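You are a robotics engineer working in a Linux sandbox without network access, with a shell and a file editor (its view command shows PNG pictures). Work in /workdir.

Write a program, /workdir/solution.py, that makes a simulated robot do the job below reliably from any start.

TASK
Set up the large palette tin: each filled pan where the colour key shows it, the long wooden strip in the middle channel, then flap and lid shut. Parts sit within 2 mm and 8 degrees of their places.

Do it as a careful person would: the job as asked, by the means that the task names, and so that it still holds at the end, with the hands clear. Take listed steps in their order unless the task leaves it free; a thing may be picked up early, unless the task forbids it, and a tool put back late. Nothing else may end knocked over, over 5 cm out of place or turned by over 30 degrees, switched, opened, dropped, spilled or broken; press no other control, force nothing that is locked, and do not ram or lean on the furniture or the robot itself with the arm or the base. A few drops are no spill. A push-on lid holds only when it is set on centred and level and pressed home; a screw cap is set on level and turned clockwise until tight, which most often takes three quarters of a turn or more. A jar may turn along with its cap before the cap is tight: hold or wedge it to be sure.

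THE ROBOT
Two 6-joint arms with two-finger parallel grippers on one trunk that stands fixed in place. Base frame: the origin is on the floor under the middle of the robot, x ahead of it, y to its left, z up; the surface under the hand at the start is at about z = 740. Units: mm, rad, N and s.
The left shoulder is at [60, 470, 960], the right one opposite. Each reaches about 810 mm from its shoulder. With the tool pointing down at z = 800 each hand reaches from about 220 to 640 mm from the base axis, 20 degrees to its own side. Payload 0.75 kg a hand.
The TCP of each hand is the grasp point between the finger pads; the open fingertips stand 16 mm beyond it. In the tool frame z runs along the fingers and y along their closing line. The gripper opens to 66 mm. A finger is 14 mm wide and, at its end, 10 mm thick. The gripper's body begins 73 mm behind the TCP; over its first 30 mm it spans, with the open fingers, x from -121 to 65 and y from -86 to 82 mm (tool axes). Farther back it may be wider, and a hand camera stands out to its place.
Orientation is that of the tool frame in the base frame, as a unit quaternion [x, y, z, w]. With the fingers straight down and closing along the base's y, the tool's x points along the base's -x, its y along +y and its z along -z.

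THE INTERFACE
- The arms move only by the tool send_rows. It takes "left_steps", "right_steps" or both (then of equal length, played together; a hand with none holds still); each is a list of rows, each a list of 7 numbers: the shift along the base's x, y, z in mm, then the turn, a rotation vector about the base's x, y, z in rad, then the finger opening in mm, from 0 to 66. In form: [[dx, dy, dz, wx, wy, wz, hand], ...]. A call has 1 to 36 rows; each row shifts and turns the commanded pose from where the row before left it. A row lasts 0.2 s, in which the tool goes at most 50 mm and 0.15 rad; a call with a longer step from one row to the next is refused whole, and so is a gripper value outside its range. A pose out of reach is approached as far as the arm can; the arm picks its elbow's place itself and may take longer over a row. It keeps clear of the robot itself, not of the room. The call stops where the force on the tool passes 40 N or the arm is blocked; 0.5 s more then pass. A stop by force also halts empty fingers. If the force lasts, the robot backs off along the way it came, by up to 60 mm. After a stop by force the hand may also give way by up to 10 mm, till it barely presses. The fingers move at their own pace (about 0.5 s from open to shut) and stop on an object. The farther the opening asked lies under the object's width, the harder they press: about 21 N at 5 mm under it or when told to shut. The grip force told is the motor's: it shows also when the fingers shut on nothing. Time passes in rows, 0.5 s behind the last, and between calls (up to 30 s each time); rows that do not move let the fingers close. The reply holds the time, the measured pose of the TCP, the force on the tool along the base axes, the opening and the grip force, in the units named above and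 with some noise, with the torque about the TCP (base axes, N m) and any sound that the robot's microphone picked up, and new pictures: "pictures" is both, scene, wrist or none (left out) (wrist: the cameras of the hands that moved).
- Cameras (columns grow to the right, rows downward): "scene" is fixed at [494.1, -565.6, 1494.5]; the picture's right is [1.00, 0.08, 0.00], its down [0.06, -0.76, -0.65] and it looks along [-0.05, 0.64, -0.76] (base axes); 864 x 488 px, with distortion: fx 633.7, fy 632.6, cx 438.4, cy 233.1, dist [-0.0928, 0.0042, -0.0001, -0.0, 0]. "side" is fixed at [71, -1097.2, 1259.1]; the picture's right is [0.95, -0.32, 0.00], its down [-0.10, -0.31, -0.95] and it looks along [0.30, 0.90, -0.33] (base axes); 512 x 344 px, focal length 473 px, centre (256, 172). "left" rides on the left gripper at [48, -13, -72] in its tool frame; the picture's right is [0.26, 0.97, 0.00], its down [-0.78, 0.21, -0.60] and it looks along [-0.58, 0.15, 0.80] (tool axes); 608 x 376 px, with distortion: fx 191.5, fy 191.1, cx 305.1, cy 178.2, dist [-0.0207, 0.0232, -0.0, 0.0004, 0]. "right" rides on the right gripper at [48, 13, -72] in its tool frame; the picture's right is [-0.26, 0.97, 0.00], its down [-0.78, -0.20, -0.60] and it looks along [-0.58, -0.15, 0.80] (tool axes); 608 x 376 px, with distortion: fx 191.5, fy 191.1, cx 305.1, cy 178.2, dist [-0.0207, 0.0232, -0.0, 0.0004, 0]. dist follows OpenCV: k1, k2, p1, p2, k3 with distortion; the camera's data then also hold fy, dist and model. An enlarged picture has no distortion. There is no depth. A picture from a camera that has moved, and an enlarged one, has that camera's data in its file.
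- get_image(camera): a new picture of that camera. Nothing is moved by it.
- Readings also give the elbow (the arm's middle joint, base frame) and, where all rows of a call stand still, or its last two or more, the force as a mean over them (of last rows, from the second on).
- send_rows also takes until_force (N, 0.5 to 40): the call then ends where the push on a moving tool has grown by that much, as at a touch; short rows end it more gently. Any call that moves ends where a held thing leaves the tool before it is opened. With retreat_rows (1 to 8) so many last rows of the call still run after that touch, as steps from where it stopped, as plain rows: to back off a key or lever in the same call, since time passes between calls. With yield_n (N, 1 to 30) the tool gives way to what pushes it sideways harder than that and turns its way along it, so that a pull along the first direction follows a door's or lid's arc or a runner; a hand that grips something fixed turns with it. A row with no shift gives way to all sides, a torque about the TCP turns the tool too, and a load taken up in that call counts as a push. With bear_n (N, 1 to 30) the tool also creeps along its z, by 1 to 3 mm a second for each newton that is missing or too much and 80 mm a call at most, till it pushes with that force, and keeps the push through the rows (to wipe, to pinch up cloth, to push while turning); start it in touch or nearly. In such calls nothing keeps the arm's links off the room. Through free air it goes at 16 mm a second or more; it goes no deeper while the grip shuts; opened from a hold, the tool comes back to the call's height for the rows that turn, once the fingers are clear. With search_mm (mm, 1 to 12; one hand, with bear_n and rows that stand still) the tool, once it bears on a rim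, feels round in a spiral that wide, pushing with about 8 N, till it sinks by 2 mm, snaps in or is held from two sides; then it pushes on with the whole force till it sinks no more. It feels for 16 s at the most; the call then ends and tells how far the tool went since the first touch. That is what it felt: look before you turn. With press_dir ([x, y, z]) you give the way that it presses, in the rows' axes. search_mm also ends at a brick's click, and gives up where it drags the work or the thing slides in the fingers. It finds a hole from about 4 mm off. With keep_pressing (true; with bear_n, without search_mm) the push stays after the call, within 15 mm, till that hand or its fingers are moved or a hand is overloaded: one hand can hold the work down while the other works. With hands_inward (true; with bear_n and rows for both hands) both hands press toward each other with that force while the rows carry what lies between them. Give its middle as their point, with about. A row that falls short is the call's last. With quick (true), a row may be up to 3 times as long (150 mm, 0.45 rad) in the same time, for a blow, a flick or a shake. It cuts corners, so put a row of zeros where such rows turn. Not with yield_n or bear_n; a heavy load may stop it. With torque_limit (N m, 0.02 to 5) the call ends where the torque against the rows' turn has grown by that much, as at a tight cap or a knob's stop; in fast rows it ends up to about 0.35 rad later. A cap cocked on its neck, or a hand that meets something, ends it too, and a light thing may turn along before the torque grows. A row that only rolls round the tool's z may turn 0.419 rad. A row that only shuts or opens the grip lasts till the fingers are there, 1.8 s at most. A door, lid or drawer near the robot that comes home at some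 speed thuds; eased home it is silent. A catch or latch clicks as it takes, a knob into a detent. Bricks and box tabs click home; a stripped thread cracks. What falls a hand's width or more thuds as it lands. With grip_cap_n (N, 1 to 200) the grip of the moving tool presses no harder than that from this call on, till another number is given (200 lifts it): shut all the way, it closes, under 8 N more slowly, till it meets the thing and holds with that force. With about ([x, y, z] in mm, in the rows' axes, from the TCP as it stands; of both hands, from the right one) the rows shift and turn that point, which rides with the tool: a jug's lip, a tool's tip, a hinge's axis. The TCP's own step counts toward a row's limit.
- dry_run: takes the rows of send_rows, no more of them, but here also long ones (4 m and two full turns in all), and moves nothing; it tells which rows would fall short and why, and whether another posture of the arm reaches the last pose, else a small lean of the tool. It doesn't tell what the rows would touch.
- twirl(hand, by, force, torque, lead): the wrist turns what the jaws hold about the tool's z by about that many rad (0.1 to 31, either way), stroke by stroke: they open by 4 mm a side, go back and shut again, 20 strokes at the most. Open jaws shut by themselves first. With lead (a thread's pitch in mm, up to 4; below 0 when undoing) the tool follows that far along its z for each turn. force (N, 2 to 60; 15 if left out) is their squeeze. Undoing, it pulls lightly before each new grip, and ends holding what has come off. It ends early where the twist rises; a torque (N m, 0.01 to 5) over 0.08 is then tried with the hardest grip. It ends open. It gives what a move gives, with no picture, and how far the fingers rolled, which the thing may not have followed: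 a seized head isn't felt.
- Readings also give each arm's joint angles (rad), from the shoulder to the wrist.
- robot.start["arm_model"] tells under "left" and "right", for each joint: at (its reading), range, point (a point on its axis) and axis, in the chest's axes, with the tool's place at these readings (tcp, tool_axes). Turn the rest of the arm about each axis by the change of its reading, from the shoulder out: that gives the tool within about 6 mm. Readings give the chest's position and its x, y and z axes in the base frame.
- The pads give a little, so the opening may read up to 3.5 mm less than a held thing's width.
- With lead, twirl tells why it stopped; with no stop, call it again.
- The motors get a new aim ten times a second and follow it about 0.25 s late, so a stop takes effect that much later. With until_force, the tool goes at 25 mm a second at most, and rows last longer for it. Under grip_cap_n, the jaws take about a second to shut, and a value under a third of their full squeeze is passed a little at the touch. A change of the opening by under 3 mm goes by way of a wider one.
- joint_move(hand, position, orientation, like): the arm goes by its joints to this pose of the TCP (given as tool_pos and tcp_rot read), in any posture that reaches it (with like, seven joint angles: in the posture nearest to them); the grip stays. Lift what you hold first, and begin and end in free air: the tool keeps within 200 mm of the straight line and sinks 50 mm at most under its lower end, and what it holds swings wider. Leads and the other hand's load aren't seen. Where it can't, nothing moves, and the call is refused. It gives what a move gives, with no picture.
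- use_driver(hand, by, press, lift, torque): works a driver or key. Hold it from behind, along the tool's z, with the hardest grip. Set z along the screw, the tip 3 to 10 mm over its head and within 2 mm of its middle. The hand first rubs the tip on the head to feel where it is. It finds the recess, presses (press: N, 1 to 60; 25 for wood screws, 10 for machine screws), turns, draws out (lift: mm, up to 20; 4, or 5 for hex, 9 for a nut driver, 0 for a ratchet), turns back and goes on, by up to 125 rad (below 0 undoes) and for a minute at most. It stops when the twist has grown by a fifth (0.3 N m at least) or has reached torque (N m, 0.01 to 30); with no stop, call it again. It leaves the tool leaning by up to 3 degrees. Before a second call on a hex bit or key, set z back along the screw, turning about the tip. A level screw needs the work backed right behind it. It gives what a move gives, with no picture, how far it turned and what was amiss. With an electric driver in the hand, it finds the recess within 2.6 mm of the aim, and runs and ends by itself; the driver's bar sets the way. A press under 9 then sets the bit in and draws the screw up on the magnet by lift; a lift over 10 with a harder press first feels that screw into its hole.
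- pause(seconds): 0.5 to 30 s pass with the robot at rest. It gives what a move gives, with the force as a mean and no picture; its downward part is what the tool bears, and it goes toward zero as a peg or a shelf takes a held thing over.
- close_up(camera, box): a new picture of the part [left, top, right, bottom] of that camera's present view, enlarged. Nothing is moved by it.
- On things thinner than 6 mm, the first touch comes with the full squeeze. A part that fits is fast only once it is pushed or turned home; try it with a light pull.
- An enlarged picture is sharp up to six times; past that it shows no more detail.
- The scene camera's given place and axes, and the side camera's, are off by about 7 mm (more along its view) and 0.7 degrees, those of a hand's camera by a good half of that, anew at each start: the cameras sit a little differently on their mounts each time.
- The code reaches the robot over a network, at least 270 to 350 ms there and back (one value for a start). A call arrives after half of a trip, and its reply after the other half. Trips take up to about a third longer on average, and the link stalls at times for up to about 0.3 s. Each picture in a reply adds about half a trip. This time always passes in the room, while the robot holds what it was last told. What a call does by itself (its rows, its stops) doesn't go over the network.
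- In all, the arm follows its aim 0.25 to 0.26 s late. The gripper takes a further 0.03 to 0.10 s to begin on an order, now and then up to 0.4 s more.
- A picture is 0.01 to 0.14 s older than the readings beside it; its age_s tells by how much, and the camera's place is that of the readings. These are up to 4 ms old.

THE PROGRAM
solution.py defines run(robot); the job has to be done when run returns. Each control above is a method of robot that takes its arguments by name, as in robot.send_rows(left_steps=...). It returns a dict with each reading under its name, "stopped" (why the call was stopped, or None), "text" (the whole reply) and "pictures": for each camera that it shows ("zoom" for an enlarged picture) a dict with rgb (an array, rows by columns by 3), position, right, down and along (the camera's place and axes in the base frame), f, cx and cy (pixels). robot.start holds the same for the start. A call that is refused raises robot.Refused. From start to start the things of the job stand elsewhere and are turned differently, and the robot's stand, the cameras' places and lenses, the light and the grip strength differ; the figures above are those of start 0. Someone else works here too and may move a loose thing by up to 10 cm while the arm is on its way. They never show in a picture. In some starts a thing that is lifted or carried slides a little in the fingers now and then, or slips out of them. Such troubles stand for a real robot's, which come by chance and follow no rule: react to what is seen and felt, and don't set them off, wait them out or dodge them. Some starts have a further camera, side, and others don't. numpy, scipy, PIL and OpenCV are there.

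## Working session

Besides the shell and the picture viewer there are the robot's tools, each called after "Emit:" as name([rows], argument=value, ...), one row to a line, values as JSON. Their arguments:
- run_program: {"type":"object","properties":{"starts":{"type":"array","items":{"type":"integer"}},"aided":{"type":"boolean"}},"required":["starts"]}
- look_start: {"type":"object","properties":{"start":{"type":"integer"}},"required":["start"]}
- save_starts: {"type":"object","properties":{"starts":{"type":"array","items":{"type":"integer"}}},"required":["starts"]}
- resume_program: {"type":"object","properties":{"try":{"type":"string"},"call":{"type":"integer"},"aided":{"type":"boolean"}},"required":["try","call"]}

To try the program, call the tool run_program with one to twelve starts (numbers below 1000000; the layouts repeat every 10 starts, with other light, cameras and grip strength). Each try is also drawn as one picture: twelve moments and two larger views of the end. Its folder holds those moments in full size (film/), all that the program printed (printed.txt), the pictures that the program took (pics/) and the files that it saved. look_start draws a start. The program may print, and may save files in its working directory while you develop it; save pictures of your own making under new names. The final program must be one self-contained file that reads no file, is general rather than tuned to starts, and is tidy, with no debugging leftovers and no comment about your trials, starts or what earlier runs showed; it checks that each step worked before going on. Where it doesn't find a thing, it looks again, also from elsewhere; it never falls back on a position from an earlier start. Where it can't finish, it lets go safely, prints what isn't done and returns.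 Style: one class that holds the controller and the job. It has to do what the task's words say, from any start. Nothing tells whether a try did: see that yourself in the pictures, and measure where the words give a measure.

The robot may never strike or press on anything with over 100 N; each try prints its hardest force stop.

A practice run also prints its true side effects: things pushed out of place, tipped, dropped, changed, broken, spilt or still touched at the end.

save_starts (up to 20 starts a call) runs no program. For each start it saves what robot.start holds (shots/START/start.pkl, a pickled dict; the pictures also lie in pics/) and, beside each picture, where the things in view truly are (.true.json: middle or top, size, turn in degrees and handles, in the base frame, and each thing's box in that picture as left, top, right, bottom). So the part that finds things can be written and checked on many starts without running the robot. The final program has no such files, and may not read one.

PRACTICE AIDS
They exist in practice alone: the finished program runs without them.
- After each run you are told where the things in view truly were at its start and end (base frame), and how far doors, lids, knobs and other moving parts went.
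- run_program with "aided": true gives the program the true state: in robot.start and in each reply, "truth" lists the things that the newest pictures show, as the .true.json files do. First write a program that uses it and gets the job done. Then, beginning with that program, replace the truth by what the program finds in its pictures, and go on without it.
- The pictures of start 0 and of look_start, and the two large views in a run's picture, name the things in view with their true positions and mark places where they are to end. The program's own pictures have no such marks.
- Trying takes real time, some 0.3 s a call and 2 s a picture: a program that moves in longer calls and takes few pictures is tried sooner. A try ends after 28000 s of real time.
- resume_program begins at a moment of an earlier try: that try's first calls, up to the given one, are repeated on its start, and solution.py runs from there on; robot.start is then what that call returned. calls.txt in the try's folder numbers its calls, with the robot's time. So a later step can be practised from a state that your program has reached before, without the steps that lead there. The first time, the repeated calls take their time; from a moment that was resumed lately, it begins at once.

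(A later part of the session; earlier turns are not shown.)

```bash
cd /workdir && ls && wc -l src/* && cat build.sh && cat t30.py && cat t51.py
```

```text
__pycache__
an1.py
an2.py
an3.py
an4.py
base.py
build.sh
data
dev1.py
e.py
exp
fit0.py
kin.py
lg.sh
mont.py
my
off.py
ov.py
pics
runs
sc.py
shots
solution.py
src
src_v1
src_v2
src_v3
src_v4
src_v5
start0
t1.py
t10.py
t11.py
t12.py
t13.py
t14.py
t15.py
t16.py
t17.py
t18.py
t19.py
t2.py
t20.py
t21.py
t22.py
t23.py
t24.py
t25.py
t26.py
t27.py
t28.py
t29.py
t3.py
t30.py
t31.py
t32.py
t33.py
t34.py
t35.py
t36.py
t37.py
t38.py
t39.py
t4.py
t40.py
t41.py
t42.py
t43.py
t44.py
t45.py
t46.py
t47.py
t48.py
t49.py
t5.py
t50.py
t51.py
t6.py
t7.py
t8.py
t9.py
tt.py
   156 src/p1_geom.py
   177 src/p2_edges.py
   480 src/p3_models.py
   273 src/p4_motion.py
   354 src/p5_seeing.py
   144 src/p6_plan.py
   170 src/p7_handling.py
   183 src/p8_leaves.py
   152 src/p9_job.py
  2089 total
#!/bin/bash
# ./build.sh            -> final solution.py ;  ./build.sh exp/x.py -> dev build with that experiment
cd /workdir
if [ -z "$1" ]; then cat src/p[1-9]_*.py > solution.py; else cat src/p[1-9]_*.py exp/dev.py "$@" > solution.py; fi
python3 -m py_compile solution.py && wc -l solution.py
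exec(open('off.py').read())
import time
def fake(k,turn=0):
    job,L=openrun('runs/015_start0'); T=truth(k); job.state=np.zeros(27)
    tin=[t for t in T if t['name']=='large palette tin'][0]; job.state[24:]=*tin['centre'][:2],np.radians(tin['yaw']+90)
    job.card_foot={3:660,8:634}.get(k,626); job.loose=[]
    for t in T:
        if 'pan' in t['name'] or 'strip' in t['name']:
            job.loose.append(SimpleNamespace(pose=flat_pose(*t['centre'][:2],740,np.radians(t['yaw']+90)),half=PAN if 'pan' in t['name'] else STRIP,place='strip'))
    x,y=GROUND[...,0],GROUND[...,1]-tin['centre'][1]; job.bare=(x>215)&(x<job.card_foot)&(y<220)&(y>-215)
    job.key={i:0 for i in range(14)}
    return job
def show(m):
    if m is None: return 'None'
    if not hasattr(m,'way'): return f"DRAG {m.hand[0]} c{m.cost:.1f} {(m.last-m.first)[:2,3].round()}"
    return f"{m.hand[0]}{m.cost:.1f}/{m.way.lean}/{m.way.width:.0f}"+('' if m.seating else f'->{m.target[:2,3].round().astype(int)}')
def do(job,t,m):
    job.attempts.update((t.place,m.name))
    if not hasattr(m,'way'): t.pose=m.last@inverse(m.first)@t.pose; t.pose=flat_pose(*t.pose[:2,3],740,yaw_of(t.pose))
    elif m.seating: job.forget(t); job.seated[t.place]=t
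    else: t.pose=m.target
if __name__=='__main__':
  for k in map(int,sys.argv[1:]):
    job=fake(k); rng=np.random.default_rng(k); pl=list(rng.permutation(14)); t00=time.time(); out=[]
    for t in job.loose:
        if t.half==PAN: t.place=int(pl.pop())
    job.key={t.place:0 for t in job.loose if t.half==PAN}
    while job.loose:
        c=job.next_move()
        if c is None:
            job.angle['flap']=UPRIGHT; any_=False
            for _ in range(12):
                covered=[t for t in job.loose if job.under_flap(t)]
                moves=((t,plan(t)) for plan in (job.relay_move,job.freeing_move) for t in covered)
                c=next((p for p in moves if p[1] is not None),None)
                if c is None: break
                do(job,*c); any_=True; out.append('FLAP '+show(c[1]))
            job.angle['flap']=0.
            if not any_: out.append('STUCK '+str([t.pose[:2,3].tolist() for t in job.loose])); break
            continue
        t,m=c; out.append(('S ' if t.half==STRIP else '')+show(m)); do(job,t,m)
        if len(out)>40: break
    print(k,f'{time.time()-t00:.0f}s',len(out),' '.join(out),flush=True)
exec(open('t30.py').read().split("if __name__")[0])
def sh(f):
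    t0=time.time()
    try: p=f(); return f"{p.hand[0]} c{p.cost:.1f} "+str([np.round(v,2).tolist() for k,v in vars(p.way).items() if k not in('name','cost','axis')])+f" {time.time()-t0:.0f}s"
    except RuntimeError as e: return 'FAIL'
for k in map(int,sys.argv[1:]):
  for d in ((0,0,0),(15,0,.08),(-15,10,-.08),(0,-15,.08),(10,15,-.08)) if k==8 else ((0,0,0),(12,0,.08)):
    job=fake(k); job.loose=[]; job.state[24:]+=d; out=[]
    out.append(sh(lambda:job.straddling('flap',UPRIGHT))); job.angle['flap']=1.5; out.append(sh(lambda:job.straddling('flap',SHUT))); job.angle['flap']=SHUT
    out.append(sh(job.pinching)); job.angle['lid']=1.55; out.append(sh(lambda:job.straddling('lid',SHUT)))
    print(k,d,' | '.join(out),flush=True)
```

```bash
cd /workdir && ./build.sh && (python3 t30.py 0 1 2 3 4 > my/t30a.txt 2>&1 & python3 t30.py 5 6 7 8 9 > my/t30b.txt 2>&1; wait; cat my/t30a.txt my/t30b.txt)
```

```text
2089 solution.py
0 25s 17 r0.4/-14/19 r1.7/0/19 r0.2/-7/19 r2.4/-20/19 r0.1/0/19 r1.5/-14/19 r2.2/14/30 l2.6/26/19 r2.8/20/30 r2.9/-20/30 l1.3/-7/19->[246   8] r1.2/-7/19 FLAP r2.3/-7/19->[246  -8] FLAP r1.6/-7/19->[246 -56] r1.9/-20/19 r1.5/-14/19 S l1.8/-20/15
1 29s 17 r1.2/-20/19 r1.7/0/19 r0.2/-7/19 r2.5/-14/30 r2.5/14/30 r1.3/-20/19 r1.7/0/19 l2.9/26/19 r3.1/26/30 l5.1/26/30 l1.2/0/19->[262   8] r1.2/-7/19 FLAP l1.1/0/19->[262   8] FLAP r1.2/7/19->[262 -40] r1.1/0/19 r1.1/0/19 S l1.9/-20/15
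2 22s 17 r0.1/0/19 r0.1/0/19 r0.1/0/19 r2.0/0/30 r1.1/0/19 r1.1/0/19 r1.8/-7/19 r1.6/-14/19 r2.4/-7/30 r1.2/-7/19 r1.7/0/30 r3.3/26/30 r3.9/-14/19 DRAG l c5.6 [-60.  25.] l2.5/26/19->[326  -8] r1.1/0/19 S r1.4/-7/15
3 36s 20 r0.8/-14/19 r0.5/0/19 r0.1/0/19 r2.5/-7/30 r2.1/-14/19 r0.8/-20/19 r1.1/0/19 r2.0/14/30 r1.2/-7/19 r2.8/26/19 l0.4/-7/19->[342   8] r0.1/0/19 l1.7/20/19->[342   8] r1.1/0/19 l3.2/32/30->[342   8] r1.1/0/19 FLAP r1.2/7/19->[262  -8] r1.1/0/19 S l14.4/38/15->[358   8] S r1.1/0/15
4 21s 19 r2.3/-14/30 r0.1/0/19 l1.7/-20/19 r1.1/0/19 r1.7/0/19 r1.7/0/19 l1.9/26/19 r1.2/-7/19 r1.2/-7/19 r1.2/-7/19 DRAG r c0.6 [-21. -21.] r2.8/20/19 DRAG r c5.6 [  0. -90.] r2.5/20/19 FLAP r2.5/14/30->[246  -8] FLAP r3.2/26/30->[246  56] r2.1/-14/30 l2.0/-7/30 S l1.7/-14/15
5 24s 18 l2.1/-14/30 r0.1/0/19 r1.7/0/19 r0.7/-14/19 l1.8/-20/19 l0.2/-7/19 r2.2/-20/19 r1.7/-20/19 l1.8/-20/19 r2.8/-20/30 r4.5/14/30 l2.2/14/30->[246   8] r1.9/-7/30 r2.0/-7/19->[246  -8] l1.9/-7/19 FLAP r1.9/-7/19->[246  -8] l1.8/-7/19 S l1.4/-7/15
6 29s 18 l0.1/0/19 l2.0/-7/19 l0.3/-7/19 l0.9/20/19 l1.1/0/19 l1.2/0/19 r2.1/26/19 l2.9/-20/19 l3.0/26/19 r3.1/-20/30 r5.1/26/30 r1.6/-7/19->[246  -8] l1.2/-7/19 FLAP l1.9/0/30->[262   8] FLAP r1.3/7/19->[310 -56] l2.0/-7/30 l1.2/7/19 S l1.1/0/15
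7 22s 16 l1.6/-20/19 r1.3/20/19 r0.6/-14/19 l2.0/-20/19 l1.1/0/19 l0.9/-20/19 r1.8/-7/19 r2.8/20/30 r3.0/26/30 r3.2/26/30 r3.6/26/30 FLAP r1.2/7/30->[ 278 -120] FLAP l2.9/14/19->[278 120] r1.1/0/19 r2.6/-20/30 S l1.2/-7/15
8 19s 17 l0.4/-14/19 r0.6/-14/19 r0.2/7/19 r2.3/0/30 r1.7/0/19 r1.8/-7/19 r1.9/20/19 r0.3/-7/19 r2.2/-14/19 r2.2/-14/30 l3.7/-20/19 r12.6/43/19->[278  -8] r1.7/0/19 DRAG l c5.3 [-42.  17.] l3.6/26/19 FLAP l1.6/-7/15->[294   8] S r1.1/0/15
9 17s 15 r1.7/7/19 r0.6/-14/19 r0.1/0/19 r1.1/0/19 r1.2/-7/19 r1.7/0/19 r2.5/14/30 l2.9/20/30 l3.0/26/30 l3.6/26/30 DRAG r c5.3 [  0. -90.] r3.0/-20/30 FLAP l1.5/-7/30->[262  72] r1.4/-14/19 S l1.5/-14/15
```

```bash
cd /workdir && cat src/p1_geom.py src/p2_edges.py
```

```text
from collections import Counter
from functools import cache
from itertools import chain, islice, product
from types import SimpleNamespace

import cv2
import numpy as np
from scipy.optimize import linear_sum_assignment
from scipy.spatial.transform import Rotation

HANDS = ("left", "right")
UP = np.array([0.0, 0.0, 1.0])

# Arm: elbow seen from the shoulder at zero angles, forearm, wrist to TCP (mm).
UPPER_ARM, FOREARM, HAND = (59.55, 300.0), 300.0, 199.8
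JOINT_MIN = np.array([-3.0, -1.75, 0.55, -2.9, 0.25, -2.95])
JOINT_MAX = np.array([3.0, 1.15, 2.9, 2.9, 2.1, 2.95])
# The joints' sag under gravity, half their dead bands, and the run-up that frees them from sticking (rad).
JOINT_SAG = np.array([0, -24, -9, 0, -1, 0]) * 1e-3
JOINT_BAND = np.array([5.5, 15.5, 5, 2.5, 2, 4]) * 1e-3
RUN_UP = np.array([12, 22, 18, 20, 24, 20]) * 1e-3
# Doubt in an arm's joint zeros (rad) and in its camera's place (mm) and turn (rad) before calibration.
ARM_DOUBT = np.array([0.04, 0.008, 0.012, 0.05, 0.05, 0.05, 5, 5, 8, 0.008, 0.008, 0.008])
OPEN = 66.0

# The room: table height, the corner (x, z) of the robot's deck, and the standing colour key, which leans back.
TABLE, DECK = 740.0, (186.0, 850.0)
NEAREST_CARD, CARD_LEAN = 600.0, 0.55
# The TCP's heights for hovering over a part and for crossing the table.
HOVER, CROSSING = TABLE + 46, TABLE + 72
# The usual and the least height of the gripper's body over the table.
BODY_HEIGHT, LOW_BODY = 42.0, 20.0
# How far down a part's sides the pads reach when it is to go into the tin, and when it is just moved.
SHALLOW, DEEP = 5.3, 7.5
# How far past a part's top the fingertips are sent, so that the arm's give presses on it with a few newtons.
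PRESS = 4.0
# The height that the fingers keep in reserve as they let a part go in the tin, lest they drag it along.
SPARE = 2.4


def rot(vector):
    """Rotation matrix of a rotation vector."""
    return cv2.Rodrigues(np.asarray(vector, float))[0]


def rotvec(matrix):
    """Rotation vector of a rotation matrix."""
    m = matrix[:3, :3]
    v = 0.5 * np.array([m[2, 1] - m[1, 2], m[0, 2] - m[2, 0], m[1, 0] - m[0, 1]])
    sine, cosine = np.linalg.norm(v), 0.5 * (np.trace(m) - 1)
    if cosine < -0.99:
        return cv2.Rodrigues(np.ascontiguousarray(m))[0].ravel()
    return v if sine < 1e-9 else v * np.arctan2(sine, cosine) / sine


def ry(a):
    c, s = np.cos(a), np.sin(a)
    return np.array([[c, 0, s], [0, 1, 0], [-s, 0, c]])


def rz(a):
    c, s = np.cos(a), np.sin(a)
    return np.array([[c, -s, 0], [s, c, 0], [0, 0, 1]])


def pose(rotation=np.eye(3), position=(0, 0, 0)):
    t = np.eye(4)
    t[:3, :3], t[:3, 3] = rotation, position
    return t


def flat_pose(x, y, z, yaw):
    return pose(rz(yaw), (x, y, z))


def yaw_of(t):
    return np.arctan2(t[1, 0] - t[0, 1], t[0, 0] + t[1, 1])


def inverse(t):
    return pose(t[:3, :3].T, -t[:3, :3].T @ t[:3, 3])


def apply(t, points):
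    return np.asarray(points, float) @ t[:3, :3].T + t[:3, 3]


def shifted(t, shift):
    return pose(t[:3, :3], t[:3, 3] + shift)


def nudged(t, step):
    """The pose shifted by step[:3] and turned about its own origin by step[3:]."""
    return pose(rot(step[3:]) @ t[:3, :3], t[:3, 3] + step[:3])


def difference(a, b):
    """The step that nudges pose b to pose a."""
    return np.r_[a[:3, 3] - b[:3, 3], rotvec(a[:3, :3] @ b[:3, :3].T)]


def unit(v):
    return np.asarray(v, float) / np.linalg.norm(v)


def wrap(angle, period=2 * np.pi):
    return (angle + period / 2) % period - period / 2


def arm_frames(shoulder, q):
    """The TCP's pose, and a point on each joint's axis and its direction."""
    waist = rz(q[0])
    upper = waist @ ry(q[1])
    elbow = shoulder + upper @ (UPPER_ARM[0], 0, UPPER_ARM[1])
    fore = upper @ ry(q[2])
    wrist = elbow + fore[:, 2] * FOREARM
    rolled = fore @ rz(q[3])
    tool = rolled @ ry(q[4]) @ rz(q[5])
    points = np.array([shoulder, shoulder, elbow, wrist, wrist, wrist])
    axes = np.array([UP, waist[:, 1], waist[:, 1], fore[:, 2], rolled[:, 1], tool[:, 2]])
    return pose(tool, wrist + tool[:, 2] * HAND), points, axes


def forward(shoulder, q):
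    return arm_frames(shoulder, q)[0]


def joints_for(shoulder, t):
    """Joint angles (elbow up, wrist unflipped) for a TCP pose; the arm is stretched if it is too far."""
    w = t[:3, 3] - t[:3, 2] * HAND - shoulder
    upper, bend = np.hypot(*UPPER_ARM), np.arctan2(*UPPER_ARM)
    span = np.linalg.norm(w)
    elbow = np.arccos(np.clip((span ** 2 - upper ** 2 - FOREARM ** 2) / (2 * upper * FOREARM), -1, 1))
    q0 = np.arctan2(w[1], w[0])
    q1 = (np.arctan2(np.hypot(w[0], w[1]), w[2]) - bend
          - np.arctan2(FOREARM * np.sin(elbow), upper + FOREARM * np.cos(elbow)))
    m = (rz(q0) @ ry(q1 + elbow + bend)).T @ t[:3, :3]
    return np.array([q0, q1, elbow + bend, np.arctan2(m[1, 2], m[0, 2]),
                     np.arccos(np.clip(m[2, 2], -1, 1)), np.arctan2(m[2, 1], -m[2, 0])])


def in_range(q):
    return bool(np.all(q >= JOINT_MIN) and np.all(q <= JOINT_MAX))


def awkwardness(q):
    """How near an arm is to being stretched, or its wrist to its limits."""
    return 3 * max(0, 1.0 - q[2]) + max(0, abs(q[5]) - 2.5) + max(0, 0.6 - q[4])


def tool_axes(heading, lean):
    """Tool pointing down with its camera facing the heading, the fingertips leaning that way too."""
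    return rz(heading) @ ry(np.pi - lean)


PARKED = {"left": pose(tool_axes(0, 0), (310, 350, 990)), "right": pose(tool_axes(0, 0), (310, -350, 990))}


def make_view(picture, camera):
    """An enlarged (distortion-free) picture from a camera at this pose, prepared for measuring."""
    rgb = np.asarray(picture["rgb"], np.float32)
    soft = cv2.GaussianBlur(rgb, (0, 0), 0.7)
    return SimpleNamespace(rgb=rgb, pale=soft.min(axis=2), warm=np.maximum(soft[..., 0] - soft[..., 2] + 25, 0),
                           lit=np.minimum(soft.max(axis=2), 120), free=np.ones(rgb.shape[:2], np.uint8),
                           camera=camera, f=picture["f"], centre=np.array([picture["cx"], picture["cy"]]) - 0.5)


def in_camera(view, points):
    return (points - view.camera[:3, 3]) @ view.camera[:3, :3]


def project(view, points):
    """The pixels at which points show; far outside the picture for those that aren't in front of the camera."""
    p = in_camera(view, points)
    return np.where(p[..., 2:] > 20, view.f * p[..., :2] / np.maximum(p[..., 2:], 20) + view.centre, -1e4)


def sample(image, pixels, nearest=False):
    """Values of an image at pixels (rows x columns x 2); zero outside it."""
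    return cv2.remap(image, pixels.astype(np.float32), None, cv2.INTER_NEAREST if nearest else cv2.INTER_LINEAR)


def in_sight(view, points):
    """Which points show in the part of the picture that may be measured."""
    pixels = project(view, points)
    if not pixels.size:
        return np.zeros(0, bool)
    return sample(view.free, pixels.reshape(-1, *pixels.shape[-2:]), nearest=True).reshape(pixels.shape[:-1]) > 0


def outline(half_x, half_y, radius, z, step, x=0.0):
    """Edges round a level rounded rectangle that is brighter inside.

    An edge is four vectors: a point, its tangent, the way to the brighter side and the side it shows from.
    """
    rows = []
    for side in range(4):
        a, b = (half_x, half_y) if side % 2 == 0 else (half_y, half_x)
        count = max(1, round(2 * (b - radius) / step))
        part = [(a, s * (b - radius), 0.0) for s in (np.arange(count) * 2 + 1) / count - 1]
        count = round(radius * np.pi / 2 / step)
        part += [(a - radius + radius * np.cos(t), b - radius + radius * np.sin(t), t)
                 for t in (np.arange(count) + 0.5) * np.pi / 2 / max(count, 1)]
        for u, v, t in part:
            outward = rz(side * np.pi / 2 + t)
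            rows.append([rz(side * np.pi / 2) @ (u, v, z) + (x, 0, 0), outward[:, 1], -outward[:, 0], UP])
    return np.array(rows)


def segment(start, end, bright, step, face=UP):
    """Edges along a straight line."""
    start, end = np.asarray(start, float), np.asarray(end, float)
    count = max(1, round(np.linalg.norm(end - start) / step))
    rows = np.empty((count, 4, 3))
    rows[:, 0] = start + np.outer((np.arange(count) + 0.5) / count, end - start)
    rows[:, 1], rows[:, 2], rows[:, 3] = unit(end - start), bright, face
    return rows


def flipped(edges):
    """The same edges, brighter on the other side."""
    return edges * np.array([1, 1, -1, 1])[:, None]


def faced(edges, sign):
    """The same edges, showing only from their brighter (1) or darker (-1) side."""
    return np.concatenate([edges[:, :3], sign * edges[:, 2:3]], axis=1)


def showing(edges, eye, boxes=()):
    """The edges that face the eye and aren't behind a box."""
    edges = edges[np.sum((eye - edges[:, 0]) * edges[:, 3], axis=1) > 0]
    return edges[~hidden(edges[:, 0], eye, boxes)]


def placed(t, edges):
    out = edges @ t[:3, :3].T
    out[:, 0] += t[:3, 3]
    return out


def hidden(points, eye, boxes):
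    """Which points lie behind one of the boxes (pose, low corner, high corner), seen from the eye."""
    out = np.zeros(len(points), bool)
    for t, low, high in boxes:
        back = inverse(t)
        start = apply(back, eye)
        ray = apply(back, points) - start
        ray[np.abs(ray) < 1e-9] = 1e-9
        a, b = (low - start) / ray, (high - start) / ray
        enter, leave = np.minimum(a, b).max(axis=1), np.maximum(a, b).min(axis=1)
        out |= (enter < leave) & (enter < 0.999) & (leave > 0)
    return out


def edge_slopes(view, edges, reach, channel):
    """Which edges are in view, their pixels and normals, and the picture's slope at each pixel across them."""
    points = edges[:, 0]
    pixels = project(view, points)
    along = project(view, points + 0.1 * edges[:, 1]) - pixels
    along /= np.linalg.norm(along, axis=1, keepdims=True) + 1e-9
    normal = along[:, ::-1] * (1, -1)
    normal *= np.sign(np.sum(normal * (project(view, points + 0.1 * edges[:, 2]) - pixels), axis=1, keepdims=True))
    line = pixels[:, None] + normal[:, None] * np.arange(-reach - 2, reach + 3)[:, None]
    values = sum(sample(getattr(view, channel), line + k * along[:, None]) for k in (-2, 0, 2)) / 3
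    slopes = (values[:, 2:] - values[:, :-2]) / (values[:, 2:] + values[:, :-2] + 40)
    return sample(view.free, line, nearest=True).all(axis=1), pixels, normal, slopes


def match_edges(view, edges, reach, channel):
    """The picture's edge nearest to each model edge: pixel, normal and slope (zero where there is none)."""
    usable, pixels, normal, slopes = edge_slopes(view, edges, reach, channel)
    middle, offsets = slopes[:, 1:-1], np.arange(-reach, reach + 1)
    crests = (middle >= slopes[:, :-2]) & (middle > slopes[:, 2:]) & (middle > 0.012)
    merit = np.where(crests, np.sqrt(np.abs(middle)), 0) * np.exp(-0.5 * (offsets / (0.8 * reach)) ** 2)
    best, row = merit.argmax(axis=1), np.arange(len(edges))
    before, peak, after = slopes[row, best], slopes[row, best + 1], slopes[row, best + 2]
    shift = offsets[best] + 0.5 * (before - after) / np.minimum(before - 2 * peak + after, -1e-6)
    found = usable & (merit[row, best] > 0)
    return usable, pixels + normal * np.where(found, shift, 0)[:, None], normal, np.where(found, peak, 0)


def fit_pose(views, edges_from, guess, spread, reaches, channel="pale"):
    """Refine an object's pose on its edges in these views.

    edges_from(eye) gives the edges that show from an eye in the object's frame. spread is the doubt in the
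    guess (mm and rad, object's axes); reaches are the search widths of the passes (mm). The fit tells the
    count and the share of the edges that were met, and a score that also weighs how clear they are.
    """
    t, prior = guess, np.diag(1 / np.asarray(spread, float) ** 2)
    for reach_mm in reaches:
        seen, terms = 0, []
        for view in views:
            edges = edges_from(apply(inverse(t), view.camera[:3, 3]))
            edges = edges[in_sight(view, apply(t, edges[:, 0]))]
            if len(edges) > 2:
                depth = np.median(in_camera(view, apply(t, edges[:, 0]))[:, 2])
                reach = int(np.clip(round(reach_mm * view.f / depth), 2, 40))
                usable, pixels, normal, slope = match_edges(view, placed(t, edges), reach, channel)
                seen, keep = seen + usable.sum(), slope > 0
                terms.append((view, edges[keep, 0], pixels[keep], normal[keep], slope[keep], reach))
        for _ in range(4):
            offset = np.r_[(t[:3, 3] - guess[:3, 3]) @ guess[:3, :3], rotvec(guess[:3, :3].T @ t[:3, :3])]
            information, pull, count, score = prior.copy(), -prior @ offset, 0, 0.0
            for view, points, pixels, normal, slope, reach in terms:
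                p = in_camera(view, apply(t, points))
                miss = np.sum((pixels - view.centre - view.f * p[:, :2] / p[:, 2:]) * normal, axis=1)
                across = np.c_[normal, -np.sum(normal * p[:, :2], axis=1) / p[:, 2]] * view.f / p[:, 2:]
                across = across @ view.camera[:3, :3].T @ t[:3, :3]
                jacobian = np.c_[across, np.cross(points, across)]
                w = np.minimum(slope / 0.08, 1) / (1 + (miss / (0.3 * reach)) ** 2) ** 2 / max(0.3 * reach, 1) ** 2
                information += jacobian.T @ (jacobian * w[:, None])
                pull += jacobian.T @ (w * miss)
                met = np.abs(miss) < np.maximum(max(1.2, 0.25 * reach), 0.35 * view.f / p[:, 2])
                count, score = count + met.sum(), score + np.sqrt(slope[met]).sum()
            step = np.linalg.solve(information, pull)
            t = t @ pose(rot(step[3:]), step[:3])
    return SimpleNamespace(pose=t, count=count, share=count / max(seen, 1), score=score,
                           information=information - prior)


def best_fit(fits, expected=None):
    """The fit with the best score; of those that score much alike, the nearest to an expected pose."""
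    return max(fits, key=lambda fit: fit.score - (0 if expected is None else
                                                  0.7 * np.linalg.norm((fit.pose - expected)[:3, 3])))


def fit_noise(fit, view, wobble):
    """The covariance of a fitted pose in its own axes, with the camera's pose wobbling by so much."""
    t = inverse(view.camera) @ fit.pose
    turn = t[:3, :3].T
    lever = np.block([[turn, turn @ np.cross(np.eye(3), t[:3, 3]).T], [np.zeros((3, 3)), turn]]) * wobble
    return np.linalg.inv(fit.information / 4 + np.diag([1e-3] * 3 + [10] * 3)) + lever @ lever.T
```

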